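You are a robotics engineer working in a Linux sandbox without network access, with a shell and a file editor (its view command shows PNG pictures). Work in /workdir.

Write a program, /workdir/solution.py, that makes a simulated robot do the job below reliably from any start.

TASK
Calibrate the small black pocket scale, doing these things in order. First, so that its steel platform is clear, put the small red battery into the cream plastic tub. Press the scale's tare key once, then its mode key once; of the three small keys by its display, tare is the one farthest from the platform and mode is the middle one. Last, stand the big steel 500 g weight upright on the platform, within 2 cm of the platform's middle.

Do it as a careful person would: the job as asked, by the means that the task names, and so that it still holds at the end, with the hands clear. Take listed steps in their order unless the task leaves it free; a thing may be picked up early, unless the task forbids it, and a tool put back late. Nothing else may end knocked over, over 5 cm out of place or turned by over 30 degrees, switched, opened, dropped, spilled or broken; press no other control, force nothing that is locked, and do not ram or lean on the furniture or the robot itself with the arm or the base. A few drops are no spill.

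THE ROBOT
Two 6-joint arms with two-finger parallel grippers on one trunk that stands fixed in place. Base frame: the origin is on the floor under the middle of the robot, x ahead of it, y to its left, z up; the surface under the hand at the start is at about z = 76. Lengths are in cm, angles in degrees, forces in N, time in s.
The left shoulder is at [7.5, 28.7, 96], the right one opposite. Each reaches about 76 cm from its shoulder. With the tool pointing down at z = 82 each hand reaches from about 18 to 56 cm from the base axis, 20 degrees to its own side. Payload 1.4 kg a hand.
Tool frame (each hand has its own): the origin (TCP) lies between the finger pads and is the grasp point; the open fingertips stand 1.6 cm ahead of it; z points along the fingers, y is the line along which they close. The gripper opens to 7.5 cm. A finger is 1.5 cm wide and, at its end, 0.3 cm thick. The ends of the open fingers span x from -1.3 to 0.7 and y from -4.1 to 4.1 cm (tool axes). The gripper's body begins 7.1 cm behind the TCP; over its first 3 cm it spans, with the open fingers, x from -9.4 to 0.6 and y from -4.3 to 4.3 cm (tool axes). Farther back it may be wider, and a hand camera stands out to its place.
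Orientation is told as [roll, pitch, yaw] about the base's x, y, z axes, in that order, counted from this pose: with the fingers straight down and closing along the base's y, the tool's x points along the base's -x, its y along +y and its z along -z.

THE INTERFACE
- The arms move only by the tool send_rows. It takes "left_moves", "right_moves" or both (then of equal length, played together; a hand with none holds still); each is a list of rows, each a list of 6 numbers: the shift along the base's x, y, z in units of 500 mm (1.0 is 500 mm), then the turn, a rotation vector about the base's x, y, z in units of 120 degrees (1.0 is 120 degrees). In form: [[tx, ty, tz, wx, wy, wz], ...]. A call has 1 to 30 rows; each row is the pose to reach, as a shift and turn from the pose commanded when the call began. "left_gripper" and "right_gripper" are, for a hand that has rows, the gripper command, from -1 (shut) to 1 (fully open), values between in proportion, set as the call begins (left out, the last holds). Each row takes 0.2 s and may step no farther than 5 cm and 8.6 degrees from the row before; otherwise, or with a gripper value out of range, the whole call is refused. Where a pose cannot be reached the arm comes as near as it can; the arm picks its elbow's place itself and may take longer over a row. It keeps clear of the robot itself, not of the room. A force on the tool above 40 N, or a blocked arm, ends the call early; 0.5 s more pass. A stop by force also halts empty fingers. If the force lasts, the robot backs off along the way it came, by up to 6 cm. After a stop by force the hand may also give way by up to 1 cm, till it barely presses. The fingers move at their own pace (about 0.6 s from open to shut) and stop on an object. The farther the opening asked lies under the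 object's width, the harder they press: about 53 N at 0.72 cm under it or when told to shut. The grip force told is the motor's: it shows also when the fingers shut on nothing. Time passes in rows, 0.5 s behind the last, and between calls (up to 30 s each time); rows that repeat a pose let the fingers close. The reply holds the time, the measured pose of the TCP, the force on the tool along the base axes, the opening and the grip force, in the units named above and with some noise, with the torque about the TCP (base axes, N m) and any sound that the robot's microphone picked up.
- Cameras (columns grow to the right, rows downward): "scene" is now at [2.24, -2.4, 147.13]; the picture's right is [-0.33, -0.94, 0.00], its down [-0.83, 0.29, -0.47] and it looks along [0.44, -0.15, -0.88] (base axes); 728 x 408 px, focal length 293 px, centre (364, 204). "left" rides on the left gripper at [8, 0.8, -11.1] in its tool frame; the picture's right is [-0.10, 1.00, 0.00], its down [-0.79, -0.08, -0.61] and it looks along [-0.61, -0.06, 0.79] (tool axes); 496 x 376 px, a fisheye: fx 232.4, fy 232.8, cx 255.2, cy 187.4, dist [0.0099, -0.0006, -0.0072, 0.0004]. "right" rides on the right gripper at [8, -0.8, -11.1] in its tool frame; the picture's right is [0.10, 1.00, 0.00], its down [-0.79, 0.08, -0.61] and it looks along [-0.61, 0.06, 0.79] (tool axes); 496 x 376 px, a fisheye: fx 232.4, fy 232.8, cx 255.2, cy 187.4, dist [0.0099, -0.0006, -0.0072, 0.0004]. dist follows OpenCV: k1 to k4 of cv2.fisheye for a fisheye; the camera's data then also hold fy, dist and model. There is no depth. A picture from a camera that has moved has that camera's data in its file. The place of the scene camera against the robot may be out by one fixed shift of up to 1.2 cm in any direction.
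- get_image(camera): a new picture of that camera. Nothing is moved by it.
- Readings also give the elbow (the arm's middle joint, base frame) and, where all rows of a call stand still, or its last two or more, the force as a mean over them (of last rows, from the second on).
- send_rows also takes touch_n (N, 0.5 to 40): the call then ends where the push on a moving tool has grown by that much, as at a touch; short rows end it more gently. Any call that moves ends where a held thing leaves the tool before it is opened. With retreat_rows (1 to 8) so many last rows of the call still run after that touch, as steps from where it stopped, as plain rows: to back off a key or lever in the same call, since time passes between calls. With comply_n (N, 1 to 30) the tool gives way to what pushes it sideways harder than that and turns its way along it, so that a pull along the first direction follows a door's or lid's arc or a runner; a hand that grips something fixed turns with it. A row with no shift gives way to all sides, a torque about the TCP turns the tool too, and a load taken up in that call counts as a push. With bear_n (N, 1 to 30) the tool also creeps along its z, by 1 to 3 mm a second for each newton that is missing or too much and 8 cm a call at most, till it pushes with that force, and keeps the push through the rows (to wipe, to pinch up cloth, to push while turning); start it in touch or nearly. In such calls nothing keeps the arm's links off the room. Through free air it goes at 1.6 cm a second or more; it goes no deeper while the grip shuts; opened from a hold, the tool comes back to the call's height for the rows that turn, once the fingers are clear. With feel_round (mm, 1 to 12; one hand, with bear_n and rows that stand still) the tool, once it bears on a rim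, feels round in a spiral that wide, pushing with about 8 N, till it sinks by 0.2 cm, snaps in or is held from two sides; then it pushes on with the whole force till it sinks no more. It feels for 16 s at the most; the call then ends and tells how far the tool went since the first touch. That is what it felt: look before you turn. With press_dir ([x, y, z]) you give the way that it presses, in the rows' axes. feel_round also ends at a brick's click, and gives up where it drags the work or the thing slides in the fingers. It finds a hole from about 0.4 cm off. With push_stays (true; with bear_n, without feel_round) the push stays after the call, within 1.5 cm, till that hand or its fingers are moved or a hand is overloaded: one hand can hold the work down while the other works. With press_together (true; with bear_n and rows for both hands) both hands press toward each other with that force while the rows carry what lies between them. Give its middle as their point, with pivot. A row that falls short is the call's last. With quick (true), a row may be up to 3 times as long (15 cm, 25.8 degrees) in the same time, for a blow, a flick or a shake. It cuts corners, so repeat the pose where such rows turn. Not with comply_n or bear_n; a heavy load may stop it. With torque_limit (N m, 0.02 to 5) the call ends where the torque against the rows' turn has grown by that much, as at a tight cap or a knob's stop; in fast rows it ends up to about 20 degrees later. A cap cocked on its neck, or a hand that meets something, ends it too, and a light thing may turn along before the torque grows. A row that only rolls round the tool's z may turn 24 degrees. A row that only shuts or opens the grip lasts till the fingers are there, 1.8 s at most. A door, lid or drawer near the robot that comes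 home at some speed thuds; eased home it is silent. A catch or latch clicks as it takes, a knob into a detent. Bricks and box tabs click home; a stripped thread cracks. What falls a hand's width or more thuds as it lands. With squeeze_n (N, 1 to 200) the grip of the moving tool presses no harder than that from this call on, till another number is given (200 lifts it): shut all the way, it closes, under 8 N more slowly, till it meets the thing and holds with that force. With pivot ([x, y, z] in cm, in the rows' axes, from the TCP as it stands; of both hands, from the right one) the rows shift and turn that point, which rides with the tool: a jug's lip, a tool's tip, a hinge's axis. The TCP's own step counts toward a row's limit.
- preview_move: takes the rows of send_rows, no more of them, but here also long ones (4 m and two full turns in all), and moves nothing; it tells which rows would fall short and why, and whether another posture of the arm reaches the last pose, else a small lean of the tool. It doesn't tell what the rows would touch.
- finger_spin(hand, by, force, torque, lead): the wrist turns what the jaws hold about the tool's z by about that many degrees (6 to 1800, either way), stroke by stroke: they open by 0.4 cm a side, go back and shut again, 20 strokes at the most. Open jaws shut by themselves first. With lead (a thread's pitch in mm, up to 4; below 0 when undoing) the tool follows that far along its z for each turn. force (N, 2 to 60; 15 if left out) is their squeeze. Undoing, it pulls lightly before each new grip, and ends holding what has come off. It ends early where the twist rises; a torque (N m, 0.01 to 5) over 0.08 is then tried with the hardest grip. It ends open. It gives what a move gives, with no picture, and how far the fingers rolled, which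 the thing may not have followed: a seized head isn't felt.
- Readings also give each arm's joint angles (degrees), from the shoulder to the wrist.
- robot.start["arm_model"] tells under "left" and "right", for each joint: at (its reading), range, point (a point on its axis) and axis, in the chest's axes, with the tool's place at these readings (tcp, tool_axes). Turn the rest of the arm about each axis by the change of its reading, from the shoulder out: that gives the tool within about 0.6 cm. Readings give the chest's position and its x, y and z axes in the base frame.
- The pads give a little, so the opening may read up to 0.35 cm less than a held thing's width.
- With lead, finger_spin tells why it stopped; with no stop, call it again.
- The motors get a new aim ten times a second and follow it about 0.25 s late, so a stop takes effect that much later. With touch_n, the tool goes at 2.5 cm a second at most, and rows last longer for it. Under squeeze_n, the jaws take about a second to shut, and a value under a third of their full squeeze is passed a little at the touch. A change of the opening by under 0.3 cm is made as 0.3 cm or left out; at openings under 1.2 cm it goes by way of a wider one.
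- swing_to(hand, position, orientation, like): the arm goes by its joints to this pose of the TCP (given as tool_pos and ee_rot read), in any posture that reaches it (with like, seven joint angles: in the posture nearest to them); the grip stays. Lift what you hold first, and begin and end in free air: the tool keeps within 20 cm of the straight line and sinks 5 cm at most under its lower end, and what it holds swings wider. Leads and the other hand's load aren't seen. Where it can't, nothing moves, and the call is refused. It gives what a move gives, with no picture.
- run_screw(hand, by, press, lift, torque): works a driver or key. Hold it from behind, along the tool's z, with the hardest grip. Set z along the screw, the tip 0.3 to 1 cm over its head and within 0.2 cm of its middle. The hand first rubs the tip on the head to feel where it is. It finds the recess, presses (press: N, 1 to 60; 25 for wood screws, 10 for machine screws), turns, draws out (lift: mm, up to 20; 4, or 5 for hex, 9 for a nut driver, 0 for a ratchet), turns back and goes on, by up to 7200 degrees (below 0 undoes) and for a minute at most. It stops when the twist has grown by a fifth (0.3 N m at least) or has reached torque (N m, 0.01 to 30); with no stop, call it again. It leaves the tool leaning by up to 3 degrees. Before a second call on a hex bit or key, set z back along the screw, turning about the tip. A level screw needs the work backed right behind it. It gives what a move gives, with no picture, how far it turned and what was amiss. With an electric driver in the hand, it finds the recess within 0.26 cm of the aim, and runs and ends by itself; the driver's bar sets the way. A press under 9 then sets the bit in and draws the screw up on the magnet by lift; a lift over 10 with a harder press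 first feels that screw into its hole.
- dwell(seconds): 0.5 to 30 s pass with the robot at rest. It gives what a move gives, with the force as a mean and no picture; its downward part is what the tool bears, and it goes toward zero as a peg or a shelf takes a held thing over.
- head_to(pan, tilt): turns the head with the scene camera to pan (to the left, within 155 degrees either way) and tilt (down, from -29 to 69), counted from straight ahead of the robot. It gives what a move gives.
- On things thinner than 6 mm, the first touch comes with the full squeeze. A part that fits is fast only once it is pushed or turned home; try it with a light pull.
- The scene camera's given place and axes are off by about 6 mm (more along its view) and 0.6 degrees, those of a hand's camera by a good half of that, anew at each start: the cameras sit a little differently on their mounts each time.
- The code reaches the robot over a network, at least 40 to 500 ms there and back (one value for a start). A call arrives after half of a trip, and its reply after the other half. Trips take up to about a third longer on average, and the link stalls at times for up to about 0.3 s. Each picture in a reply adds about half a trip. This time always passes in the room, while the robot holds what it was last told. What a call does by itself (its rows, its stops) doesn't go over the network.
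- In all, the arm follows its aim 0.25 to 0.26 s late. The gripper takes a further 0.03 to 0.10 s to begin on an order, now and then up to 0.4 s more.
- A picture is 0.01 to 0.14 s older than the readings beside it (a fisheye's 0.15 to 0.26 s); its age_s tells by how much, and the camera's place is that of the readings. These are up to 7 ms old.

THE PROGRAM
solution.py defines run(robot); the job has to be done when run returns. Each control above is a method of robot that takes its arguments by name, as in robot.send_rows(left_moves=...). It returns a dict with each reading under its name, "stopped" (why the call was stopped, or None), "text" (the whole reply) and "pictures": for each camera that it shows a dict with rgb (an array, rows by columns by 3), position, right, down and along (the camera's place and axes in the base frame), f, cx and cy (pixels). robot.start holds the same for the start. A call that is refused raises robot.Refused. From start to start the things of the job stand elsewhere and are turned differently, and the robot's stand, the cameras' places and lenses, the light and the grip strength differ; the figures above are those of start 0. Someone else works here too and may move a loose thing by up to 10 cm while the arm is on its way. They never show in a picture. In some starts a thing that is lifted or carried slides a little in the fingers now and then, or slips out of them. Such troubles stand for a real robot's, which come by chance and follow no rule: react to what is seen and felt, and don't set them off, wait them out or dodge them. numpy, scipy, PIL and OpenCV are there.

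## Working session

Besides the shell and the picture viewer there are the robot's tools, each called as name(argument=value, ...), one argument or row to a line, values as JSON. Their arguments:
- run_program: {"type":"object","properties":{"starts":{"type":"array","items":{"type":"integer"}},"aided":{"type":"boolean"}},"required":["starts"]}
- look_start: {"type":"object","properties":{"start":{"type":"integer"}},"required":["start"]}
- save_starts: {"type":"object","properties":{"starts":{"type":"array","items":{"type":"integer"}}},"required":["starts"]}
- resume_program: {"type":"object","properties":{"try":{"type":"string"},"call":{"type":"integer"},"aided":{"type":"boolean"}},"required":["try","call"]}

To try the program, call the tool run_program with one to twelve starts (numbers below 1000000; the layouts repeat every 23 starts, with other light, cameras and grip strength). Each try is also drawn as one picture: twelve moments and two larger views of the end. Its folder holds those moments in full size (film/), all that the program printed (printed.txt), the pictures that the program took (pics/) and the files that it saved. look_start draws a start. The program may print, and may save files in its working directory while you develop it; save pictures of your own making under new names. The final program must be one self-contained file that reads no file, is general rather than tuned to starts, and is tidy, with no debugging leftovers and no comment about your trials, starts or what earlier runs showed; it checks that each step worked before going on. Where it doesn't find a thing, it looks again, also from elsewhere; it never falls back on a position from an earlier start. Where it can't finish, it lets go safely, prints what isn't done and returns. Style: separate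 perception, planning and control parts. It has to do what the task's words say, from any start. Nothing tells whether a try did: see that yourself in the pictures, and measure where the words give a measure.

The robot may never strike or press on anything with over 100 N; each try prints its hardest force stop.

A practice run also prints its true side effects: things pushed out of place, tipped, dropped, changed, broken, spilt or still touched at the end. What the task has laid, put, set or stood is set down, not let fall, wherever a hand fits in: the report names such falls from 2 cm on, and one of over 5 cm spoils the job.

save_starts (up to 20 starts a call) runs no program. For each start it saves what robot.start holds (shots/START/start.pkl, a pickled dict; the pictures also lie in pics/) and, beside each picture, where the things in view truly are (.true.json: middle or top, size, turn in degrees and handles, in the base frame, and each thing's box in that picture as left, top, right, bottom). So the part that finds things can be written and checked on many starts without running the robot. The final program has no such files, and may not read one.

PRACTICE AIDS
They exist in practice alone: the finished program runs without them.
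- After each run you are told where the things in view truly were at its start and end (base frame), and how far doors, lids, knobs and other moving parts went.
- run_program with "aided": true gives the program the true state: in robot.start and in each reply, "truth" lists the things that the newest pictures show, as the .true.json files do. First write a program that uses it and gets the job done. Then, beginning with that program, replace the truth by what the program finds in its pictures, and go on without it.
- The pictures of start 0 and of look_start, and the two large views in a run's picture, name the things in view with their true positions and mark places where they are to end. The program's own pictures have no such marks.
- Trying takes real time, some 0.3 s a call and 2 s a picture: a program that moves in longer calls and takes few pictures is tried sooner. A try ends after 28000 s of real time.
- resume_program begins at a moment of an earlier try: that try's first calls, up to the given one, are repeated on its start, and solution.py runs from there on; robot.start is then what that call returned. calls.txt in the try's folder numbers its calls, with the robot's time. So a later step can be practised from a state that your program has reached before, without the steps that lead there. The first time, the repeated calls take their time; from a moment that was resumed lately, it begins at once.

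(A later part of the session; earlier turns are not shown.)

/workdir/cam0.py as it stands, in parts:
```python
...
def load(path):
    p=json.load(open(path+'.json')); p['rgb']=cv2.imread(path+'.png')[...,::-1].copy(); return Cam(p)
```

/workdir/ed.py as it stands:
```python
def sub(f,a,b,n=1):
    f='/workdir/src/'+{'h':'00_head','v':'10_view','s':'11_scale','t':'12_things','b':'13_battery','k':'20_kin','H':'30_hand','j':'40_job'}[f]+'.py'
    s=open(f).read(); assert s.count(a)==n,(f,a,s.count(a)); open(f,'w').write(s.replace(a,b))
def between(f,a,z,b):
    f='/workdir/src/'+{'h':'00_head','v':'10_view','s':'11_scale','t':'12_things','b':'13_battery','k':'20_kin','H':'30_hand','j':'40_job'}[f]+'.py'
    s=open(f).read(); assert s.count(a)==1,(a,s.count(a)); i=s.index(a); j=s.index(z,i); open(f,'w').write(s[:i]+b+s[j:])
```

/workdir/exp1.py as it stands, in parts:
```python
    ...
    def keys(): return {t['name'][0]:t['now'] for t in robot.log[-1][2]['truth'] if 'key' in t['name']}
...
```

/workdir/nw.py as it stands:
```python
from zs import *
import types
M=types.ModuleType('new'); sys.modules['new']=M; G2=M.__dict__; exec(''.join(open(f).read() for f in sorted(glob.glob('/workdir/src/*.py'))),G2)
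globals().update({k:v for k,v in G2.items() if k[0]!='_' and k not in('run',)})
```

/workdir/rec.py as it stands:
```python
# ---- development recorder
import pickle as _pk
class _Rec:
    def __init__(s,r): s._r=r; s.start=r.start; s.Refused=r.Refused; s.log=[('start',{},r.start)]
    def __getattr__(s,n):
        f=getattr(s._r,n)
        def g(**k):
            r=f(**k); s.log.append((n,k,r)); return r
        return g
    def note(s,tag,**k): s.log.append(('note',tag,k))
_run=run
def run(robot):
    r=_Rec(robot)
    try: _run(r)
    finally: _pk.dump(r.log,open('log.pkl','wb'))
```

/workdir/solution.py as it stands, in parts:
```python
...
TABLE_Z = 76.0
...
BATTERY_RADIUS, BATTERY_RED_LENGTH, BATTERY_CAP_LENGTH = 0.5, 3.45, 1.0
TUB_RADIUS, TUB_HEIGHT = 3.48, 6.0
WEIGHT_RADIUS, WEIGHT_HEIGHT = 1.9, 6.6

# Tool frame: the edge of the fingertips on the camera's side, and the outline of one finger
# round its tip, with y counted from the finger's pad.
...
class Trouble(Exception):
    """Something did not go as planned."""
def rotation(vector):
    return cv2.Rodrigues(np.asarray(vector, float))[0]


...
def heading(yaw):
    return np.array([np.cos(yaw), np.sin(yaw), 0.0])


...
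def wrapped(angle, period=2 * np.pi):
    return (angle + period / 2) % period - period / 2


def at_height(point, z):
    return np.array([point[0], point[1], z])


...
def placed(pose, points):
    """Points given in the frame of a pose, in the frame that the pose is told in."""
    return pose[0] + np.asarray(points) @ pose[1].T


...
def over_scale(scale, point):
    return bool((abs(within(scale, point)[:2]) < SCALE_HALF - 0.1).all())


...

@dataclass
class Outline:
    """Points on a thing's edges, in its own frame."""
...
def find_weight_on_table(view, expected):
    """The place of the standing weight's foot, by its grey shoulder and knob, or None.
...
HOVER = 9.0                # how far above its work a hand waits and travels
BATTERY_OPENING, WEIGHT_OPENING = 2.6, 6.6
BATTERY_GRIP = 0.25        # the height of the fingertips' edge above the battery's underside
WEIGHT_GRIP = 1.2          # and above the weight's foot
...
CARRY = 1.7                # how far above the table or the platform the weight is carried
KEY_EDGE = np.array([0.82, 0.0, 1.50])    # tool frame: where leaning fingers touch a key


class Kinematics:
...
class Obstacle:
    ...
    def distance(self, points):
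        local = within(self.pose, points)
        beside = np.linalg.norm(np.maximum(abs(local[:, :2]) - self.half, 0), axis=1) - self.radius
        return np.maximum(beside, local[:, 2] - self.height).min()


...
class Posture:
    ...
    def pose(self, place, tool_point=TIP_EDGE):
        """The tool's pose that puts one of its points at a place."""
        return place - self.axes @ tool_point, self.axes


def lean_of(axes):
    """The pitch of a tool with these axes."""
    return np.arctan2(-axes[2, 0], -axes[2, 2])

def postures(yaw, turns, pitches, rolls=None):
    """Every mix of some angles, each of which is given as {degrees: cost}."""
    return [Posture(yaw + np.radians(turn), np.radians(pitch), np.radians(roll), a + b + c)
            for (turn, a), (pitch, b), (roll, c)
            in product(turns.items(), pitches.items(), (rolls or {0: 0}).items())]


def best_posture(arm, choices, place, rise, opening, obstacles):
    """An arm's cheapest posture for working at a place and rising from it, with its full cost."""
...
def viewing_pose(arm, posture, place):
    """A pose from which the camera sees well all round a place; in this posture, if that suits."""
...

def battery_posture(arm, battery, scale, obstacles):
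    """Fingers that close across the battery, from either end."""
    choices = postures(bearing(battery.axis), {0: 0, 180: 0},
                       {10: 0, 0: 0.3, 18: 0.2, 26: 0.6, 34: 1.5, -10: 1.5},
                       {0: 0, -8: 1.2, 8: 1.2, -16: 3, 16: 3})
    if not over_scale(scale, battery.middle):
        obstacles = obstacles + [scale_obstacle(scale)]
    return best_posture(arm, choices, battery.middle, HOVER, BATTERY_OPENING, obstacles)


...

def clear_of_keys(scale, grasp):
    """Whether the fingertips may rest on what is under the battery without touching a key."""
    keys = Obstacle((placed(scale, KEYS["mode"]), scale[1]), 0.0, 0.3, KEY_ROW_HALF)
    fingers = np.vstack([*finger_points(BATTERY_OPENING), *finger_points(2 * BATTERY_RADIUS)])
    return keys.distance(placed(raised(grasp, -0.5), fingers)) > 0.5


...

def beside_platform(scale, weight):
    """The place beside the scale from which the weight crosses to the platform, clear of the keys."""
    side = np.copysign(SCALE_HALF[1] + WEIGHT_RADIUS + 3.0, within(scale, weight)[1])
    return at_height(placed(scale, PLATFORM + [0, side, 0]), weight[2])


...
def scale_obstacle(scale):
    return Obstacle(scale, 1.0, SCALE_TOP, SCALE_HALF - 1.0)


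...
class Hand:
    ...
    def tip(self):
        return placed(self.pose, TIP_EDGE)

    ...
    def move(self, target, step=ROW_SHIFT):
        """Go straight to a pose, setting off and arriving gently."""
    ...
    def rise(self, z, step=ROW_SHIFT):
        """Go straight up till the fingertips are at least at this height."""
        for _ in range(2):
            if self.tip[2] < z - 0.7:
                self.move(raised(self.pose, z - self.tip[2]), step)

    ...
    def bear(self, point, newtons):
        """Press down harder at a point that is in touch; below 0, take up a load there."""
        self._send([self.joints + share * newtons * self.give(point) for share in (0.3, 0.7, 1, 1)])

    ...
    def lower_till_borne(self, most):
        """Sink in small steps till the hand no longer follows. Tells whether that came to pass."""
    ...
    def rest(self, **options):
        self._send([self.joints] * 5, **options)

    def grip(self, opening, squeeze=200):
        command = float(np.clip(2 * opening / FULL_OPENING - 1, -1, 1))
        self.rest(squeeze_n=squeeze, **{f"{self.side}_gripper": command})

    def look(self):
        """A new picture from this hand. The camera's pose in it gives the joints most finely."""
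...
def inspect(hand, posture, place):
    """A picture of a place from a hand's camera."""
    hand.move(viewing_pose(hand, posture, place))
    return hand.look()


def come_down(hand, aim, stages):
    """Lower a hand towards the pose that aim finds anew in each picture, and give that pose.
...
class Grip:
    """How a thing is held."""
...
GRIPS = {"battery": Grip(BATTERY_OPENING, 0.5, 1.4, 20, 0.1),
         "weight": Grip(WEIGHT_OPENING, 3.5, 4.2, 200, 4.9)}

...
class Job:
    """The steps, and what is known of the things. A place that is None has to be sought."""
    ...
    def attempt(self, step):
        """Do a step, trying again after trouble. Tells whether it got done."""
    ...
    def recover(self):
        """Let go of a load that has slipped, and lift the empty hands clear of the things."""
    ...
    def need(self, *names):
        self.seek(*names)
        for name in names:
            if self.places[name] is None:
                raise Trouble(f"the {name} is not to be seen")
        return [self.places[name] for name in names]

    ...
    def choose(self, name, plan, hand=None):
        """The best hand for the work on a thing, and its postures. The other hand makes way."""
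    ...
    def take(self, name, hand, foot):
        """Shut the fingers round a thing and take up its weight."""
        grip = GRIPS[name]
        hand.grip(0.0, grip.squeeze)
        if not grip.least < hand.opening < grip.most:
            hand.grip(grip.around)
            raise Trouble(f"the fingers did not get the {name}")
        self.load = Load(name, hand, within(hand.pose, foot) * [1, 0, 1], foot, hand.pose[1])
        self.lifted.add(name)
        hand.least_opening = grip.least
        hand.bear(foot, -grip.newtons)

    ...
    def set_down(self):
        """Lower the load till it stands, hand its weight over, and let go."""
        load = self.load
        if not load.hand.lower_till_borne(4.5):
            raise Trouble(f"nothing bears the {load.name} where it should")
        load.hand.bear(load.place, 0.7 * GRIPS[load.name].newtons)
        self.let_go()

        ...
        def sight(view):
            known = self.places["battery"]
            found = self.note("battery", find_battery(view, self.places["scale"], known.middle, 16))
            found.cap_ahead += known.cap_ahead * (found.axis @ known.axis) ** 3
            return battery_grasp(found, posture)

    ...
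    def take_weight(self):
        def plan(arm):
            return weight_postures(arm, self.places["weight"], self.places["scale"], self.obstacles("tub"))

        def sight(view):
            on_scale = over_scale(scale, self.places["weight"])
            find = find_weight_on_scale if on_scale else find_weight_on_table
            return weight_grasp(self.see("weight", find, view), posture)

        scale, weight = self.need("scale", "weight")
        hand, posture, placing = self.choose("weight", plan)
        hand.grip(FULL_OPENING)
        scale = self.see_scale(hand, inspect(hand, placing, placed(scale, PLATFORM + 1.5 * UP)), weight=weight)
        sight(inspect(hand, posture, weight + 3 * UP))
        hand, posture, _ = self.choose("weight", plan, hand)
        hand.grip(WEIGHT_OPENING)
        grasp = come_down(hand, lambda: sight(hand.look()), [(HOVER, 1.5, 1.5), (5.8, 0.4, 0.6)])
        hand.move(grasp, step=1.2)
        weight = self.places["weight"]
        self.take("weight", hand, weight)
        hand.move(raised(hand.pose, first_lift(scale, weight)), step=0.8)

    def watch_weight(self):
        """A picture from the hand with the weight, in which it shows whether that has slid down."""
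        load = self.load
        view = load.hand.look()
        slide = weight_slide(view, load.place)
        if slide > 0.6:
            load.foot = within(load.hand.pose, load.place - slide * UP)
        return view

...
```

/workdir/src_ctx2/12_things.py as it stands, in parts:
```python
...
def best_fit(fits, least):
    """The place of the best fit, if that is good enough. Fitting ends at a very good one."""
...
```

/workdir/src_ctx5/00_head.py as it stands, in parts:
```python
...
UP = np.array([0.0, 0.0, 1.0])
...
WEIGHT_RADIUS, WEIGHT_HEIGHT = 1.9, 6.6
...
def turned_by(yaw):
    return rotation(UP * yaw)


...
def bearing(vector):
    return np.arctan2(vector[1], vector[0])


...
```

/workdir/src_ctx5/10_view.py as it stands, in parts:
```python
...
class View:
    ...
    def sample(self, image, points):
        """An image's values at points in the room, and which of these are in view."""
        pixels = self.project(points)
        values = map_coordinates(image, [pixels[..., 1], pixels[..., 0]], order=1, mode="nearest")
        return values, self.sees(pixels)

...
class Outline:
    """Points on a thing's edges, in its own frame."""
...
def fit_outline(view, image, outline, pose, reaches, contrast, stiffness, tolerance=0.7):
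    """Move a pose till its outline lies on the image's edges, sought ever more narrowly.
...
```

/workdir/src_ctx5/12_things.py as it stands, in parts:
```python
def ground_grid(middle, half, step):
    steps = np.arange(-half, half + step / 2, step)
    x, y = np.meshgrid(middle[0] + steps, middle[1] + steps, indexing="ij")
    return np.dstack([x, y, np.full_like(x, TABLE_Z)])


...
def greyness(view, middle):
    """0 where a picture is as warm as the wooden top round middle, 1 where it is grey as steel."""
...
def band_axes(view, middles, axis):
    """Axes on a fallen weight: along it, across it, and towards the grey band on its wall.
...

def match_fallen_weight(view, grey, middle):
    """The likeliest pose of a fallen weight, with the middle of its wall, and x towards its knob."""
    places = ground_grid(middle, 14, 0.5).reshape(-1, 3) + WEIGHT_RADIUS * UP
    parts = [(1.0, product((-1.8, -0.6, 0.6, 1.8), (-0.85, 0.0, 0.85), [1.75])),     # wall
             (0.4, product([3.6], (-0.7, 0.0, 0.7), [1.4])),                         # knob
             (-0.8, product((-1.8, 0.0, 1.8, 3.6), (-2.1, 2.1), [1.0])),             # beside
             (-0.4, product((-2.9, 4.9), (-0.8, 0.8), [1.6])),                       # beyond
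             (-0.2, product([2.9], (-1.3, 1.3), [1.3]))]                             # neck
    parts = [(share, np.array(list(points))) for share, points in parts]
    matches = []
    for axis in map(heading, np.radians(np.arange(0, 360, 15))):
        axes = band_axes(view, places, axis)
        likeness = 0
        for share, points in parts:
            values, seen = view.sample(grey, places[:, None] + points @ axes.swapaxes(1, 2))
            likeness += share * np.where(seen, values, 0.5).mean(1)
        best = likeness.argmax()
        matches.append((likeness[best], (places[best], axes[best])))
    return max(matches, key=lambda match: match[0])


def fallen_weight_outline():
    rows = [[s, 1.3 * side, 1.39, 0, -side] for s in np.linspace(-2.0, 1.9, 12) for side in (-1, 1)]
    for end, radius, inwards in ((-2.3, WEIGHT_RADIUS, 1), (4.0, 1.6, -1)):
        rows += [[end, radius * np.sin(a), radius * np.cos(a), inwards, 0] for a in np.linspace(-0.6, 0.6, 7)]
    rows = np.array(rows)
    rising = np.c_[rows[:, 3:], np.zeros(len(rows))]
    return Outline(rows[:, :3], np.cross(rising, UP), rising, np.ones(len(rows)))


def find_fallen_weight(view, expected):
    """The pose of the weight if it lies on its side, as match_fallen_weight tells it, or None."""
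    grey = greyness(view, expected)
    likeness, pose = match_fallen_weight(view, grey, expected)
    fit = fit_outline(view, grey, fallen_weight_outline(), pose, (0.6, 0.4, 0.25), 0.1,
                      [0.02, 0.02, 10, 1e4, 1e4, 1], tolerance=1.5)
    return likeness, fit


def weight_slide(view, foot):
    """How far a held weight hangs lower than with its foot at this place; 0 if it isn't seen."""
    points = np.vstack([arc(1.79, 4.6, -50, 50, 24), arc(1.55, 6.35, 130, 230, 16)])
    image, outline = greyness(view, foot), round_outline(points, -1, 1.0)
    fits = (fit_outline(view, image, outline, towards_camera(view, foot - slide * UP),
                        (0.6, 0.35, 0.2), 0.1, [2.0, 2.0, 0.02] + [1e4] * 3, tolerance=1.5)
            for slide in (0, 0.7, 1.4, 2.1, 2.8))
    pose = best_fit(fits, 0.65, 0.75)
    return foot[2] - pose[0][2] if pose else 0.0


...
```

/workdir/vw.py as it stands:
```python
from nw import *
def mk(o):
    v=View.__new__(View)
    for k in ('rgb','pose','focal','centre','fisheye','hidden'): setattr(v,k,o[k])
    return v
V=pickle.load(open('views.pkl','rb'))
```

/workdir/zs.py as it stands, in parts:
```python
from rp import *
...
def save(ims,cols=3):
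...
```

```bash
cd /workdir; python disp.py 022; cat disp.py; python rp.py 022_start61 95 200 | grep -v "^views" | cut -c1-150 | head -70
```

```text
"""python disp.py RUNPREFIX : the display at the end of each run"""
from zs import *
import os
ims=[]
for d in sorted(sum((glob.glob(f'runs/{p}*') for p in sys.argv[1:]),[])):
    r=os.path.basename(d); G=replay(r+'',quiet=True); log=G['R'].log
    ks=[i for (i,n),p in G['found'].items() if n=='scale' and p is not None]
    clicks=[i for i,(n,k,x) in enumerate(log) if x.get('heard')]
    for i in ks[-1:]:
        v=G['views'][i]; v.hidden[:]=False; p=G['find_scale'](v.without(G['weight_body'](G['placed'](G['found'][i,'scale'],G['PLATFORM']))),G['found'][i,'scale'],.3) or G['found'][i,'scale']
        u,w=np.meshgrid(np.linspace(-2.9,-5.6,108),np.linspace(3,-3,240),indexing='ij')
        px=v.project(G['placed'](p,np.dstack([u,w,np.full_like(u,2.03)]))).astype(np.float32)
        im=cv2.remap(v.rgb,px[...,0],px[...,1],cv2.INTER_CUBIC); cv2.putText(im,r+' c%d'%len(clicks),(2,12),0,.45,(255,0,0),1); ims.append(im)
save(ims,4)
93 >> Trouble: the weight is lost from sight.
100   grip 7.5 7.52
101 r move [40.75  4.61 88.39] err [ 0.1  -0.13 -0.21]
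102    scale (n1 s0.99 v1.00) [42.4   4.67 75.96] tilt 0.2 edge-tare [ 2.96  1.82 10.42]
103 r move [ 35.89 -21.38  87.78] err [0.01 0.09 0.25]
104    weight_on_table (n2 s1.00 v0.66) [ 31.18 -27.38  75.91] rel [ -4.71  -6.02 -11.91]
133   grip 6.6 6.6
134    weight_on_table (n1 s1.00 v0.66) [ 31.2  -27.36  75.87] rel [ -4.68  -6.03 -11.95]
135 r move [ 30.64 -27.4   86.16] err [-0.02  0.03  0.1 ]
136    weight_on_table (n8 s0.84 v1.00) [ 31.86 -27.87  75.61] rel [  1.23  -0.49 -10.58]
137 r move [ 31.21 -28.03  82.31] err [-0.09 -0.11 -0.29]
138    weight_on_table (n1 s0.89 v1.00) [ 31.9  -27.81  75.74] rel [ 0.69  0.21 -6.59]
139 r move [ 31.42 -27.89  76.98] err [ 0.07 -0.02  0.04]
140   grip 0.0 3.76
141   bear -4.9 [ 31.51 -27.81  77.01]
142   !! stopped in row 6 (right hand): the held thing left the tool; the commanded pose is now the measured one None
142 >> Trouble: the right arm stopped short: stopped in row 6 (right hand): the held thing left the tool; the commanded pose is now the measured one.
144   grip 6.6 6.56
145 r move [ 33.45 -27.59  84.92] err [-0.35 -0.01 -0.08]
146 r move [ 25.51 -31.98  99.22] err [ 0.06  0.03 -0.12]
147 l move [40.65  4.83 88.53] err [-0.1   0.15 -0.07]
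148    scale (n2 s0.98 v0.76) [44.11  5.64 76.15] tilt 0.1 edge-tare [ 1.14  1.41 10.35]
148    weight_on_scale (n19 s0.38 v1.00) None rel None
163 l move [25.7  32.08 99.41] err [0.22 0.07 0.08]
164   grip 7.5 7.48
165 r move [42.57  4.72 88.81] err [-0.04 -0.1   0.21]
166    scale (n2 s0.98 v0.98) [42.02  4.74 75.94] tilt 0.7 edge-tare [ 5.13  2.06 10.82]
167 r move [ 31.19 -27.73  87.91] err [ 0.06  0.06 -0.09]
168    weight_on_table (n2 s0.82 v1.00) [ 30.39 -28.3   75.71] rel [ -0.81  -0.59 -12.2 ]
198   grip 6.6 6.56
199    weight_on_table (n1 s0.91 v1.00) [ 30.52 -28.3   75.54] rel [ -0.68  -0.59 -12.38]
200 r move [ 30.06 -28.32  85.84] err [0.08 0.02 0.1 ]
228 >> The job is done.
```

View /workdir/v/a.png

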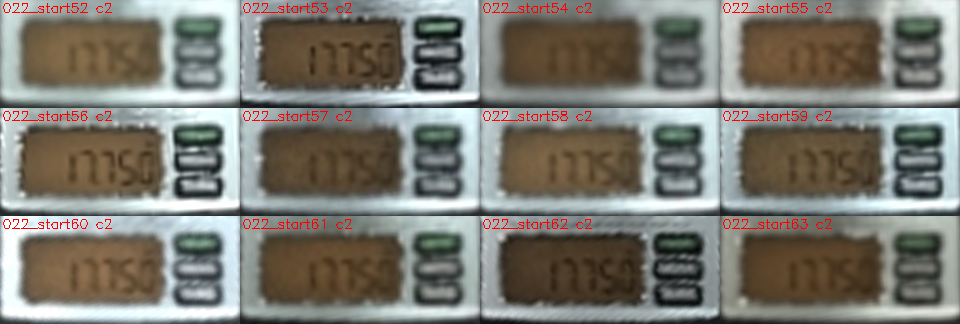

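```bash
cd /workdir; for s in 022_start62 021_start10; do python rp.py $s | grep -B7 -A8 "Trouble" | cut -c1-150; echo; done; python - <<'E'
import pickle,glob
for r in ('022_start61',):
    L=[l for l in pickle.load(open(f'/workdir/runs/{r}/log.pkl','rb')) if l[0]!='note']
    for i in (138,139,140,141,142,143,144,145,148,168):
        n,k,x=L[i]
        t=[t for t in x.get('truth',[]) if t['name']=='calibration weight']
        print(i,n,x.get('time'),x.get('right_tool_pos'),x.get('right_width'),x.get('right_grip_force'),x.get('right_ft_force'),t and (t[0]['centre'],t[0].get('tilt')))
E
```

```text
72    scale (n2 s0.96 v1.00) [43.04  5.54 76.41] tilt 2.0 edge-tare [1.32 1.53 9.95]
73 r move [ 44.04 -18.13  88.04] err [-0.24  0.11  0.04]
74    weight_on_table (n1 s1.00 v1.00) [ 47.3  -18.02  75.93] rel [  3.24   0.09 -12.13]
76   grip 6.6 6.61
77    weight_on_table (n1 s0.86 v1.00) [ 47.34 -17.99  75.88] rel [  3.27   0.1  -12.19]
78 r move [ 46.78 -18.33  86.14] err [-0.03 -0.18  0.06]
79    weight_on_table (n2 s0.93 v1.00) [44.66 -8.64 75.59] rel [ -2.14   9.67 -10.53]
79 >> Trouble: the thing under the hand has been moved.
81   grip 7.5 7.51
82 r move [42.33  3.95 88.99] err [ 0.08 -0.04  0.39]
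83    scale (n1 s0.94 v1.00) [43.84  4.71 76.05] tilt 0.6 edge-tare [ 3.26  1.25 10.92]
84 r move [ 41.98 -10.15  87.05] err [-0.05 -0.03 -0.55]
85    weight_on_table (n2 s0.82 v1.00) [44.57 -8.43 75.67] rel [  2.56   1.7  -11.4 ]
87   grip 6.6 6.61
88    weight_on_table (n1 s0.84 v1.00) [44.64 -8.38 75.54] rel [  2.66   1.71 -11.5 ]
89 r move [44.15 -8.66 86.02] err [-0.01 -0.01  0.28]

77    scale (n1 s0.98 v1.00) [44.63 -4.91 76.2 ] tilt 0.3 edge-tare [ 2.85  2.11 10.49]
78 r move [ 37.21 -32.38  88.08] err [0.05 0.1  0.08]
79    weight_on_table (n1 s1.00 v1.00) [ 41.54 -32.42  75.74] rel [  4.32  -0.02 -12.36]
83   grip 6.6 6.58
84    weight_on_table (n1 s1.00 v1.00) [ 41.64 -32.42  75.63] rel [  4.42  -0.02 -12.48]
85 r move [ 41.01 -32.38  85.49] err [-0.08 -0.01 -0.34]
86    weight_on_table (n2 s1.00 v0.84) [ 44.42 -27.53  75.72] rel [ 3.42  4.84 -9.74]
86 >> Trouble: the thing under the hand has been moved.
90   grip 7.5 7.46
91 r move [42.99 -4.87 88.77] err [0.05 0.01 0.17]
92    scale (n1 s0.99 v1.00) [44.49 -4.81 76.05] tilt 0.2 edge-tare [ 3.06  2.   10.7 ]
93 r move [ 41.29 -27.8   87.69] err [-0.13 -0.07 -0.03]
94    weight_on_table (n1 s0.82 v1.00) [ 44.48 -27.65  76.02] rel [  3.16   0.18 -11.68]
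98   grip 6.6 6.58
99    weight_on_table (n1 s0.89 v1.00) [ 44.45 -27.64  76.02] rel [  3.12   0.18 -11.69]
100 r move [ 43.84 -27.72  86.17] err [-0.06 -0.04 -0.05]

138 get_image None None None None None ([33.7, -27.4, 79.3], 0)
139 send_rows 164.0 [33.21, -27.28, 79.46] 6.6 0.0 [-1.4, -1.2, 0.1] ([33.7, -27.4, 79.3], 0)
140 send_rows 166.0 [33.26, -27.22, 79.48] 3.76 56.8 [2.0, -0.3, 0.3] ([33.7, -27.4, 79.3], 0)
141 send_rows 167.3 [33.29, -27.21, 79.5] 3.76 56.8 [-0.5, -0.8, -5.0] ([33.7, -27.4, 79.3], 0)
142 send_rows 169.5 [35.17, -27.0, 82.34] 0.0 44.2 [-0.2, -0.5, -0.4] ([32.5, -27.7, 79.3], 0)
143 send_rows 171.1 [35.37, -26.96, 82.42] 0.0 43.8 [0.7, 0.0, -0.4] ([32.5, -27.7, 79.3], 0)
144 send_rows 173.1 [35.38, -27.01, 82.42] 6.56 0.1 [-0.6, 0.9, -0.4] ([32.5, -27.7, 79.3], 0)
145 send_rows 175.2 [34.92, -27.03, 87.6] 6.56 0.1 [-1.9, -0.2, 0.9] ([32.5, -27.7, 79.3], 0)
148 get_image None None None None None ([32.5, -27.7, 79.3], 0)
168 get_image None None None None None ([32.5, -27.7, 79.3], 0)
```

```bash
cd /workdir; cat > /tmp/e.py <<'E'
from ed import *
between('t','def match_fallen_weight','def weight_slide','''def match_fallen_weight(view, grey, middle):
    """Rough poses of a fallen weight, as (likeness, pose), the likeliest first."""
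    places = ground_grid(middle, 14, 0.5).reshape(-1, 3) + WEIGHT_RADIUS * UP
    parts = [(1.0, product((-1.8, -0.6, 0.6, 1.8), (-0.85, 0.0, 0.85), [1.75])),     # wall
             (0.4, product([3.6], (-0.7, 0.0, 0.7), [1.4])),                         # knob
             (-0.8, product((-1.8, 0.0, 1.8, 3.6), (-2.1, 2.1), [1.0])),             # beside
             (-0.4, product((-2.9, 4.9), (-0.8, 0.8), [1.6])),                       # beyond
             (-0.2, product([2.9], (-1.3, 1.3), [1.3]))]                             # neck
    parts = [(share, np.array(list(points))) for share, points in parts]
    matches = []
    for axis in map(heading, np.radians(np.arange(0, 360, 15))):
        axes = band_axes(view, places, axis)
        likeness = 0
        for share, points in parts:
            values, seen = view.sample(grey, places[:, None] + points @ axes.swapaxes(1, 2))
            likeness += share * np.where(seen, values, 0.5).mean(1)
        best = likeness.argmax()
        matches.append((likeness[best], (places[best], axes[best])))
    return sorted(matches, key=lambda match: -match[0])


def fallen_weight_outline():
    rows = [[s, 1.3 * side, 1.39, 0, -side] for s in np.linspace(-2.0, 1.9, 12) for side in (-1, 1)]
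    for end, radius, inwards in ((-2.3, WEIGHT_RADIUS, 1), (4.0, 1.6, -1)):
        rows += [[end, radius * np.sin(a), radius * np.cos(a), inwards, 0] for a in np.linspace(-0.6, 0.6, 7)]
    rows = np.array(rows)
    rising = np.c_[rows[:, 3:], np.zeros(len(rows))]
    return Outline(rows[:, :3], np.cross(rising, UP), rising, np.ones(len(rows)))


def find_fallen_weight(view, expected):
    """The pose of the weight if it lies on its side, or None: its wall's middle, with x to the knob."""
    grey, outline = greyness(view, expected), fallen_weight_outline()
    fits = (fit_outline(view, grey, outline, pose, (0.6, 0.4, 0.25), 0.1,
                        [0.02, 0.02, 10, 1e4, 1e4, 1], tolerance=1.5)
            for likeness, pose in match_fallen_weight(view, grey, expected)[:6] if likeness > 0.6)
    pose = best_fit((fit for fit in fits if fit.visible > 0.8), 0.85, 1.0)
    return pose and (pose[0], turned_by(bearing(pose[1][:, 0])))


''')
E
cat ed.py; python /tmp/e.py; grep -n "^def " src/12_things.py
cat > t57.py <<'E'
from vw import *
import time
F=pickle.load(open('fallen.pkl','rb'))
for o in F:
    v=mk(o); t=o['t']; w=np.array(t['centre'][:2]+[76.]); t0=time.time(); p=find_fallen_weight(v,w+[2,-2,0])
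    print(o['run'],o['i'],p and (p[0]+p[1][:,0]-t['centre'],round(np.degrees(bearing(p[1][:,0])))),t['yaw']+90,'%.1fs'%(time.time()-t0))
print(len(V),V[0].keys())
E
python t57.py; cat t43.py
```

```text
def sub(f,a,b,n=1):
    f='/workdir/src/'+{'h':'00_head','v':'10_view','s':'11_scale','t':'12_things','b':'13_battery','k':'20_kin','H':'30_hand','j':'40_job'}[f]+'.py'
    s=open(f).read(); assert s.count(a)==n,(f,a,s.count(a)); open(f,'w').write(s.replace(a,b))
def between(f,a,z,b):
    f='/workdir/src/'+{'h':'00_head','v':'10_view','s':'11_scale','t':'12_things','b':'13_battery','k':'20_kin','H':'30_hand','j':'40_job'}[f]+'.py'
    s=open(f).read(); assert s.count(a)==1,(a,s.count(a)); i=s.index(a); j=s.index(z,i); open(f,'w').write(s[:i]+b+s[j:])
1:def ground_grid(middle, half, step):
7:def best_places(places, likeness, least):
13:def greyness(view, middle):
22:def arc(radius, z, first, last, count):
27:def facing(view, places, points):
34:def seen_mean(values, seen):
39:def round_outline(points, outward, room):
45:def towards_camera(view, place):
49:def trial_places(view, match, expected, least):
59:def match_tub(view, middle, half):
76:def find_tub(view, expected):
88:def match_weight(view, middle, half, alone=0.5):
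107:def weight_body(foot):
111:def find_weight_on_table(view, expected):
127:def band_axes(view, middles, axis):
137:def match_fallen_weight(view, grey, middle):
158:def fallen_weight_outline():
167:def find_fallen_weight(view, expected):
177:def weight_slide(view, foot):
188:def find_weight_on_scale(view, expected):
020_start14 17 (array([-0.16, -0.14, -0.02]), 159) 157.0 1.1s
020_start14 19 (array([ 0.41, -0.47, -0.05]), 159) 157.0 1.1s
020_start14 21 (array([-0.21,  0.12, -0.02]), 159) 157.0 0.8s
020_start14 23 (array([-0.23, -0.31,  0.  ]), 158) 157.0 0.8s
020_start14 25 (array([-0.05, -0.7 , -0.06]), 160) 157.0 1.1s
020_start14 27 (array([-0.21,  0.28, -0.04]), 159) 157.0 0.9s
020_start1 17 (array([ 0.07, -0.8 , -0.01]), -149) 214.0 1.1s
020_start1 19 (array([ 0.17, -0.91, -0.02]), -152) 214.0 1.1s
020_start1 22 (array([ 0.39, -0.38, -0.01]), -148) 214.0 1.0s
020_start1 24 (array([-0.25, -0.73, -0.  ]), -148) 214.0 1.0s
020_start1 26 None 214.0 1.0s
020_start1 28 (array([ 0.21, -0.47, -0.  ]), -147) 214.0 1.0s
019_start49 95 (array([-1.24,  0.25, -0.02]), 163) -10.0 1.0s
019_start49 111 (array([-1.21, -1.09, -0.03]), 162) -10.0 1.0s
698 dict_keys(['run', 'i', 'rgb', 'pose', 'focal', 'centre', 'fisheye', 'hidden', 'w', 'asked', 'truth', 'scale', 'opening'])
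from vw import *
import time
rng=np.random.default_rng(0); last={}
G2['_bf']=G2['best_fit']
def bf(fits,least,ample):
    l=[]
    def it():
        for f in fits: l.append(f); yield f
    r=G2['_bf'](it(),least,ample); last['s']=max([f.score for f in l],default=0); last['n']=len(l); return r
G2['best_fit']=bf
pos=[];neg=[]
for o in V:
    v=mk(o)
    if o['asked']:
        w=o['w'] if o['w'] is not None else np.array(o['truth']['centre'][:2]+[76.])
        for d in (1.0,5.0):
            r=find_weight_on_table(v,w+d*heading(rng.uniform(0,7)))
            e=None if r is None else round(ground_distance(r,w),2); pos.append(last['s'])
            if e is None or e>0.3: print(o['run'],o['i'],d,e,last)
    elif o['scale'] and rng.random()<.12:
        p=np.array(o['scale']['centre'][:2]+[76.])+rng.uniform(5,8)*heading(rng.uniform(0,7))
        r=find_weight_on_table(v,p)
        if r is not None and o['truth'] and ground_distance(r,o['truth']['centre'])<2.5: continue
        neg.append(last['s'])
        if r is not None: print('FP',o['run'],o['i'],r,last,o['truth'] and o['truth']['centre'])
print(np.percentile(pos,[0,5,20,50]),len(neg),np.percentile(neg,[50,90,100]))
```

```bash
cd /workdir; python - <<'E'
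s=open('knock.py').read().split('def AFTER')[0]
open('knock.py','w').write(s)
E
cat > piv.py <<'E'
def AFTER(job, hand, posture, p):
    def T(tag):
        for n,k,r in job.robot.log[::-1]:
            t=[t for t in r.get('truth',[]) if t['name']=='calibration weight']
            if t: print(tag,t[0]['centre'],'tilt',t[0].get('tilt'),'open',hand.opening,'tip',hand.tip.round(1)); return
    fallen = find_fallen_weight(inspect(hand, posture, p + 3 * UP), p)
    T('lying')
    knob = lambda f: placed(f, [3.8, 0, 0])
    PIV = np.array([0.0, 0, 0.9])
    choices = postures(bearing(fallen[1][:, 0]), {0: 0, 180: 0}, {20: 0, 12: .3, 27: .3, 34: .8, 4: .8})
    posture = best_posture(hand, choices, knob(fallen), HOVER, 5.5, [])
    print(np.degrees([wrapped(posture.yaw - bearing(fallen[1][:, 0])), posture.pitch]).round(), posture.cost)
    hand.grip(6.0)
    def aim():
        nonlocal fallen
        fallen = find_fallen_weight(hand.look(), at_height(fallen[0], TABLE_Z)) or fallen
        return replace(posture, yaw=posture.yaw + wrapped(bearing(fallen[1][:, 0]) - posture.yaw, np.pi)).pose(knob(fallen), PIV)
    grasp = come_down(hand, aim, [(7, 1.5, 1.5), (3.5, 0.3, 0.4)])
    hand.move(grasp, step=0.8)
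    hand.grip(0.0, SQ); hand.rest(); T('gripped')
    k0 = placed(hand.pose, PIV); ax = fallen[1][:, 0]; edge = k0 - 6.1 * ax - 1.9 * UP
    for a in (15, 30, 45, 60, 75, 90):
        c, s = np.cos(np.radians(a)), np.sin(np.radians(a))
        k = edge + 6.1 * (c * ax + s * UP) + 1.9 * (c * UP - s * ax)
        try: hand.move((k - grasp[1] @ PIV, grasp[1]), step=0.6)
        except Trouble as t: print(t)
        T(a)
    print(hand.lower_till_borne(2)); T('down'); hand.grip(6.6); T('open'); hand.rise(TABLE_Z + 10); T('end')
SQ = 8
E
cat src/*.py knock.py piv.py rec.py > solution.py
```

```text
(no output)
```

run_program(
  starts=[14,1],
  aided=true,
)

```text
start 14: the program crashed; ended at 39 s after 16 calls; force stops 0; side effects: none; picture: runs/023_start14/film.png
truly, at the start (base frame, cm): battery middle [45.1, 2.0, 78.6], turned -177.0 degrees; spent battery tub middle [38.2, 15.3, 79.0], turned 18.0 degrees; calibration weight middle [50.5, -18.8, 79.3], turned 152.0 degrees; pocket scale platform top [49.9, 0.0, 78.1], turned -90.0 degrees; pocket scale middle [48.5, 0.0, 77.1], turned -90.0 degrees; weighing dish middle [60.5, 27.5, 77.1], turned -90.0 degrees; tester slider middle [59.4, -33.7, 77.7], slid to 0.0 (shut 0.0, open 2.0)
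truly, at the end (base frame, cm): battery middle [45.1, 2.0, 78.6], turned -177.0 degrees; spent battery tub middle [38.2, 15.3, 79.0], turned 18.0 degrees; tare key middle [43.6, -2.0, 78.0], slid to -0.0 (shut 0.0, open 0.1); mode key middle [44.3, -2.0, 78.0], slid to -0.0 (shut 0.0, open 0.1); calibration weight middle [42.5, -23.6, 79.3], turned 153.0 degrees; pocket scale platform top [49.9, 0.0, 78.1], turned -90.0 degrees; power key middle [44.9, -2.0, 78.0], slid to -0.0 (shut 0.0, open 0.1); pocket scale middle [48.5, 0.0, 77.1], turned -90.0 degrees; tester slider middle [59.4, -33.7, 77.7], slid to 0.0 (shut 0.0, open 2.0); battery tester middle [61.6, -37.0, 77.0], turned -90.0 degrees; right work table drawer middle [64.2, -33.3, 66.2], slid to 0.0 (shut 0.0, open 66.1); woven mat middle [73.0, -2.0, 76.1], its own corners [[56.5, 21.0, 76.1], [56.5, -25.0, 76.1], [89.5, -25.0, 76.1], [89.5, 21.0, 76.1]], 100% lying open; battery middle [68.0, -46.2, 76.9], turned 0.0 degrees; battery middle [68.0, -48.7, 76.9], turned 0.0 degrees; case hook middle [75.1, -42.5, 79.0], turned to 0.0 degrees (shut 0.0, open 70.0); weighing dish middle [60.5, 27.5, 77.1], turned -90.0 degrees
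truly, parts that move: tester slider slides from 0 (shut) to 20 (open) mm: 0 at the start, 0 to 0 on the way, 0 at the end; right work table drawer slides from 0 (shut) to 661 (open) mm: 0 at the start, 0 to 0 on the way, 0 at the end; left work table drawer slides from 0 (shut) to 661 (open) mm: 0 at the start, 0 to 0 on the way, 0 at the end; tare key slides from 0 (shut) to 1 (open) mm: -0 at the start, -0 to -0 on the way, -0 at the end; mode key slides from 0 (shut) to 1 (open) mm: -0 at the start, -0 to -0 on the way, -0 at the end; power key slides from 0 (shut) to 1 (open) mm: -0 at the start, -0 to -0 on the way, -0 at the end; case hook turns from 0 (shut) to 70 (open) degrees: 0 at the start, 0 to 0 on the way, 0 at the end; weight case lid turns from 0 (shut) to 92 (open) degrees: -0 at the start, -0 to -0 on the way, -0 at the end
pushed 153.0
lying [42.5, -23.6, 79.3] tilt 0 open 7.5 tip [ 43.6 -17.5  88. ]
Traceback (most recent call last):
  File "solution.py", line 1695, in run
    try: _run(r)
         ~~~~^^^
  File "solution.py", line 1652, in run
    AFTER(job, hand, posture, w + 5 * d)
    ~~~~~^^^^^^^^^^^^^^^^^^^^^^^^^^^^^^^
  File "solution.py", line 1662, in AFTER
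    choices = postures(bearing(fallen[1][:, 0]), {0: 0, 180: 0}, {20: 0, 12: .3, 27: .3, 34: .8, 4: .8})
                               ~~~~~~^^^
TypeError: 'NoneType' object is not subscriptable

start 1: the program ran to its end; ended at 82 s after 37 calls; force stops 0; side effects: none; picture: runs/023_start1/film.png
truly, at the start (base frame, cm): battery middle [47.7, 2.0, 78.6], turned -158.0 degrees; spent battery tub middle [38.2, 10.9, 79.0], turned -72.0 degrees; calibration weight middle [44.0, -13.4, 79.3], turned -164.0 degrees; pocket scale platform top [44.9, 0.0, 78.1], turned -90.0 degrees; pocket scale middle [43.5, 0.0, 77.1], turned -90.0 degrees; weighing dish middle [55.5, 27.5, 77.1], turned -90.0 degrees; tester slider middle [54.4, -33.7, 77.7], slid to 0.0 (shut 0.0, open 2.0); battery tester middle [56.6, -37.0, 77.0], turned -90.0 degrees; small weighing dish middle [65.0, 27.5, 76.8], turned -90.0 degrees
truly, at the end (base frame, cm): battery middle [47.7, 2.0, 78.6], turned -158.0 degrees; spent battery tub middle [38.2, 10.9, 79.0], turned -72.0 degrees; tare key middle [38.6, -2.0, 78.0], slid to -0.0 (shut 0.0, open 0.1); mode key middle [39.3, -2.0, 78.0], slid to -0.0 (shut 0.0, open 0.1); calibration weight middle [44.4, -13.5, 79.3], turned -169.0 degrees; pocket scale platform top [44.9, 0.0, 78.1], turned -90.0 degrees; power key middle [39.9, -2.0, 78.0], slid to -0.0 (shut 0.0, open 0.1); pocket scale middle [43.5, 0.0, 77.1], turned -90.0 degrees; tester slider middle [54.4, -33.7, 77.7], slid to 0.0 (shut 0.0, open 2.0); battery tester middle [56.6, -37.0, 77.0], turned -90.0 degrees; woven mat middle [68.0, -2.0, 76.1], its own corners [[51.5, 21.0, 76.1], [51.5, -25.0, 76.1], [84.5, -25.0, 76.1], [84.5,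 21.0, 76.1]], 100% lying open; right work table drawer middle [59.2, -33.3, 66.2], slid to 0.0 (shut 0.0, open 66.1); weighing dish middle [55.5, 27.5, 77.1], turned -90.0 degrees; battery middle [63.0, -46.2, 76.9], turned 0.0 degrees; case hook middle [70.1, -42.5, 79.0], turned to 0.0 degrees (shut 0.0, open 70.0); battery middle [63.0, -48.7, 76.9], turned 0.0 degrees
truly, parts that move: tester slider slides from 0 (shut) to 20 (open) mm: 0 at the start, 0 to 0 on the way, 0 at the end; left work table drawer slides from 0 (shut) to 661 (open) mm: 0 at the start, 0 to 0 on the way, 0 at the end; right work table drawer slides from 0 (shut) to 661 (open) mm: 0 at the start, 0 to 0 on the way, 0 at the end; tare key slides from 0 (shut) to 1 (open) mm: -0 at the start, -0 to -0 on the way, -0 at the end; mode key slides from 0 (shut) to 1 (open) mm: -0 at the start, -0 to -0 on the way, -0 at the end; power key slides from 0 (shut) to 1 (open) mm: -0 at the start, -0 to -0 on the way, -0 at the end; case hook turns from 0 (shut) to 70 (open) degrees: 0 at the start, 0 to 0 on the way, 0 at the end; weight case lid turns from 0 (shut) to 92 (open) degrees: -0 at the start, -0 to -0 on the way, -0 at the end
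pushed -143.0
lying [39.8, -16.2, 77.9] tilt 90 open 7.5 tip [ 38.  -18.2  87.7]
[-180.   20.] 1.674204951012408
gripped [39.9, -16.3, 77.9] tilt 90 open 3.36 tip [ 37.  -18.9  77. ]
15 [40.0, -16.3, 78.4] tilt 81 open 3.36 tip [ 37.1 -18.9  78. ]
30 [40.7, -15.8, 79.1] tilt 64 open 3.36 tip [ 38.1 -18.2  79.6]
45 [41.6, -15.3, 79.5] tilt 52 open 3.36 tip [ 39.4 -17.4  80.6]
60 [43.0, -14.4, 79.8] tilt 26 open 3.33 tip [ 41.8 -16.   81.7]
75 [43.8, -13.9, 79.6] tilt 12 open 3.33 tip [ 43.2 -15.3  81.8]
90 [44.4, -13.5, 79.3] tilt 0 open 3.33 tip [ 44.3 -14.6  81.5]
True
down [44.4, -13.5, 79.3] tilt 0 open 3.33 tip [ 44.3 -14.6  81.5]
open [44.4, -13.5, 79.3] tilt 0 open 6.65 tip [ 44.5 -15.1  81.3]
end [44.4, -13.5, 79.3] tilt 0 open 6.65 tip [ 44.  -15.5  85.9]
```

```bash
cd /workdir
cat > /tmp/e.py <<'E'
from ed import *
sub('h','WEIGHT_RADIUS, WEIGHT_HEIGHT = 1.9, 6.6\n','''WEIGHT_RADIUS, WEIGHT_HEIGHT = 1.9, 6.6
FALLEN_FOOT, FALLEN_KNOB = np.array([[-2.3, 0.0, 0.0], [3.8, 0.0, 0.0]])    # from the middle of its wall
''')
sub('k','''BATTERY_OPENING, WEIGHT_OPENING = 2.6, 6.6
''','''BATTERY_OPENING, KNOB_OPENING, WEIGHT_OPENING = 2.6, 5.4, 6.6
''')
sub('k','''where leaning fingers touch a key
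''','''where leaning fingers touch a key
KNOB_PADS = np.array([0.0, 0.0, 0.9])     # and where they pinch the fallen weight's knob
''')
between('k','def battery_posture','def clear_of_keys','''def across_posture(arm, place, axis, opening, obstacles):
    """Fingers that close across a lying thing, from either end."""
    choices = postures(bearing(axis), {0: 0, 180: 0},
                       {10: 0, 0: 0.3, 18: 0.2, 26: 0.6, 34: 1.5, -10: 1.5},
                       {0: 0, -8: 1.2, 8: 1.2, -16: 3, 16: 3})
    return best_posture(arm, choices, place, HOVER, opening, obstacles)


def battery_posture(arm, battery, scale, obstacles):
    if not over_scale(scale, battery.middle):
        obstacles = obstacles + [scale_obstacle(scale)]
    return across_posture(arm, battery.middle, battery.axis, BATTERY_OPENING, obstacles)


def battery_grasp(battery, posture):
    """The tool's pose round the battery."""
    posture = posture.along(battery.axis)
    return posture.pose(battery.middle - 0.35 * heading(posture.yaw) + (BATTERY_GRIP - BATTERY_RADIUS) * UP)


''')
sub('k','''        return place - self.axes @ tool_point, self.axes
''','''        return place - self.axes @ tool_point, self.axes

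    def along(self, axis):
        """This posture, turned the short way till it heads along a line."""
        return replace(self, yaw=self.yaw + wrapped(bearing(axis) - self.yaw, np.pi))
''')
sub('k','def beside_platform','''def righting_path(fallen, scale):
    """The knob's way as a fallen weight is drawn clear of the scale and swung up about its foot's rim."""
    axis, rim = fallen[1][:, 0], placed(fallen, FALLEN_FOOT) - WEIGHT_RADIUS * UP
    room = scale_obstacle(scale).distance(np.array([rim - WEIGHT_RADIUS * axis]))
    arm, draw = placed(fallen, FALLEN_KNOB) - rim, max(WEIGHT_RADIUS + 1.5 - room, 0)
    return [rim + draw * axis + rotation(angle * np.cross(axis, UP)) @ arm for angle in np.linspace(0, np.pi / 2, 7)]


def beside_platform''')
sub('j','''        sight(inspect(hand, posture, weight + 3 * UP))
''','''        view = inspect(hand, posture, weight + 3 * UP)
        if "weight" in self.lifted and (fallen := find_fallen_weight(view, weight)):
            self.right_weight(hand, fallen)
            view = inspect(hand, posture, self.places["weight"] + 3 * UP)
        sight(view)
''')
sub('j','''    def watch_weight''','''    def right_weight(self, hand, fallen):
        """Raise the fallen weight by its knob, pinched so lightly that it swivels between the pads."""
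        def plan(arm):
            obstacles = self.obstacles("tub") + [scale_obstacle(self.places["scale"])]
            return [across_posture(arm, placed(fallen, FALLEN_KNOB), fallen[1][:, 0], KNOB_OPENING, obstacles)]

        def aim():
            nonlocal fallen
            fallen = find_fallen_weight(hand.look(), self.places["weight"])
            self.note("weight", fallen and at_height(fallen[0], TABLE_Z))
            return posture.along(fallen[1][:, 0]).pose(placed(fallen, FALLEN_KNOB), KNOB_PADS)

        self.note("weight", at_height(fallen[0], TABLE_Z))
        hand, posture = self.choose("weight", plan, hand)
        hand.move(viewing_pose(hand, posture, fallen[0]))
        hand.grip(KNOB_OPENING)
        grasp = come_down(hand, aim, [(7.0, 1.5, 1.5), (4.0, 0.3, 0.5)])
        hand.move(grasp, step=0.8)
        try:
            hand.pinch("knob")
            for knob in righting_path(fallen, self.places["scale"]):
                hand.move((knob - grasp[1] @ KNOB_PADS, grasp[1]), step=0.6)
            self.places["weight"] = at_height(knob, TABLE_Z)
            hand.lower_till_borne(2.0)
        finally:
            hand.grip(WEIGHT_OPENING)
        hand.rise(self.TRAVEL_Z, step=1.2)

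    def watch_weight''')
sub('j','hand.pinch("knob")','pinch(hand, "knob")')
sub('j','''         "weight": Grip(''','''         "knob": Grip(KNOB_OPENING, 2.9, 3.6, 8, 0.0),
         "weight": Grip(''')
sub('j','''@dataclass
class Load:''','''def pinch(hand, name):
    """Shut the fingers round a thing."""
    grip = GRIPS[name]
    hand.grip(0.0, grip.squeeze)
    if not grip.least < hand.opening < grip.most:
        hand.grip(grip.around)
        raise Trouble(f"the fingers did not get the {name}")


@dataclass
class Load:''')
between('j','        """Shut the fingers round a thing and take up','        self.load = Load','''        """Grip a thing and take up its weight."""
        pinch(hand, name)
''')
sub('j','''        hand.least_opening = grip.least
        hand.bear(foot, -grip.newtons)''','''        hand.least_opening = GRIPS[name].least
        hand.bear(foot, -GRIPS[name].newtons)''')
E
python /tmp/e.py
cat > knock.py <<'E'
# ---- dev: take the weight, lay it down on its side in a random direction, then do the last step
def run(robot):
    job = Job(robot); scale, w = job.need("scale", "weight")
    job.take_weight(); hand = job.load.hand; scale = job.places["scale"]
    rng = np.random.default_rng(int(abs(robot.start["right_tool_pos"][0] * 1000 + robot.start["left_tool_pos"][1] * 100)))
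    w = job.load.home; axes = job.load.axes; job.set_down()
    while True:
        d = heading(rng.uniform(0, 2 * np.pi))
        if min(scale_obstacle(scale).distance(np.array([w + k * d])) for k in (4, 8)) > 2.5 and abs(d @ axes[:, 1]) < 2: break
    job.recover()
    post = across_posture(hand, w + 6 * UP, d, 5, [])
    hand.move(post.pose(w + 10 * UP, KNOB_PADS)); hand.grip(5.4)
    w = find_weight_on_table(inspect(hand, post, w + 3 * UP), w)
    hand.move(post.pose(w + 9 * UP, KNOB_PADS)); hand.move(post.pose(w + 6.1 * UP, KNOB_PADS), step=.8); hand.grip(0, 8)
    rim = w + 1.9 * d
    try:
        for a in (10, 20, 30, 45): hand.move(post.pose(rim + rotation(-np.radians(a) * np.cross(d, UP)) @ (w + 6.1 * UP - rim), KNOB_PADS), step=.6)
    except Trouble as t: print(t)
    hand.grip(6.6); hand.rise(TABLE_Z + 10)
    print("pushed", np.degrees(bearing(d)).round(), [t.get('tilt') for t in robot.log[-1][2].get('truth', []) if t['name'] == 'calibration weight'])
    job.places["weight"] = at_height(w, TABLE_Z); job.places["battery"] = None
    def step():
        job.take_weight(); job.set_down()
    print(job.attempt(step)); job.attempt(job.finish)
E
cat src/*.py knock.py rec.py > solution.py
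cat > t58.py <<'E'
from vw import *
rng=np.random.default_rng(0); sc=[]
G2['_bf']=G2['best_fit']
def bf(fits,least,ample):
    l=list(fits); sc.append(max([f.score for f in l],default=0)); return G2['_bf'](l,least,ample)
G2['best_fit']=bf
for o in V:
    if rng.random()>(.8 if o['asked'] else .25) or not (o['truth'] or o['scale']): continue
    c=(o['truth'] if o['asked'] and o['truth'] else o['scale'] or o['truth'])['centre']
    r=find_fallen_weight(mk(o),np.array(c[:2]+[76.])+rng.uniform(0,6)*heading(rng.uniform(0,7)))
    if sc[-1]>.75: print(o['run'],o['i'],o['asked'],round(sc[-1],2),r and r[0],o['truth'] and o['truth']['centre'])
print(len(sc),np.percentile(sc,[50,90,99,100]))
E
timeout 550 python t58.py
```

```text
012_start3 42 False 0.76 None [43.9, -25.7, 79.3]
012_start3 134 False 0.77 None [49.1, -0.2, 81.4]
014_start4 141 True 0.79 None [24.0, -44.0, 79.3]
208 [0.54 0.63 0.76 0.79]
```

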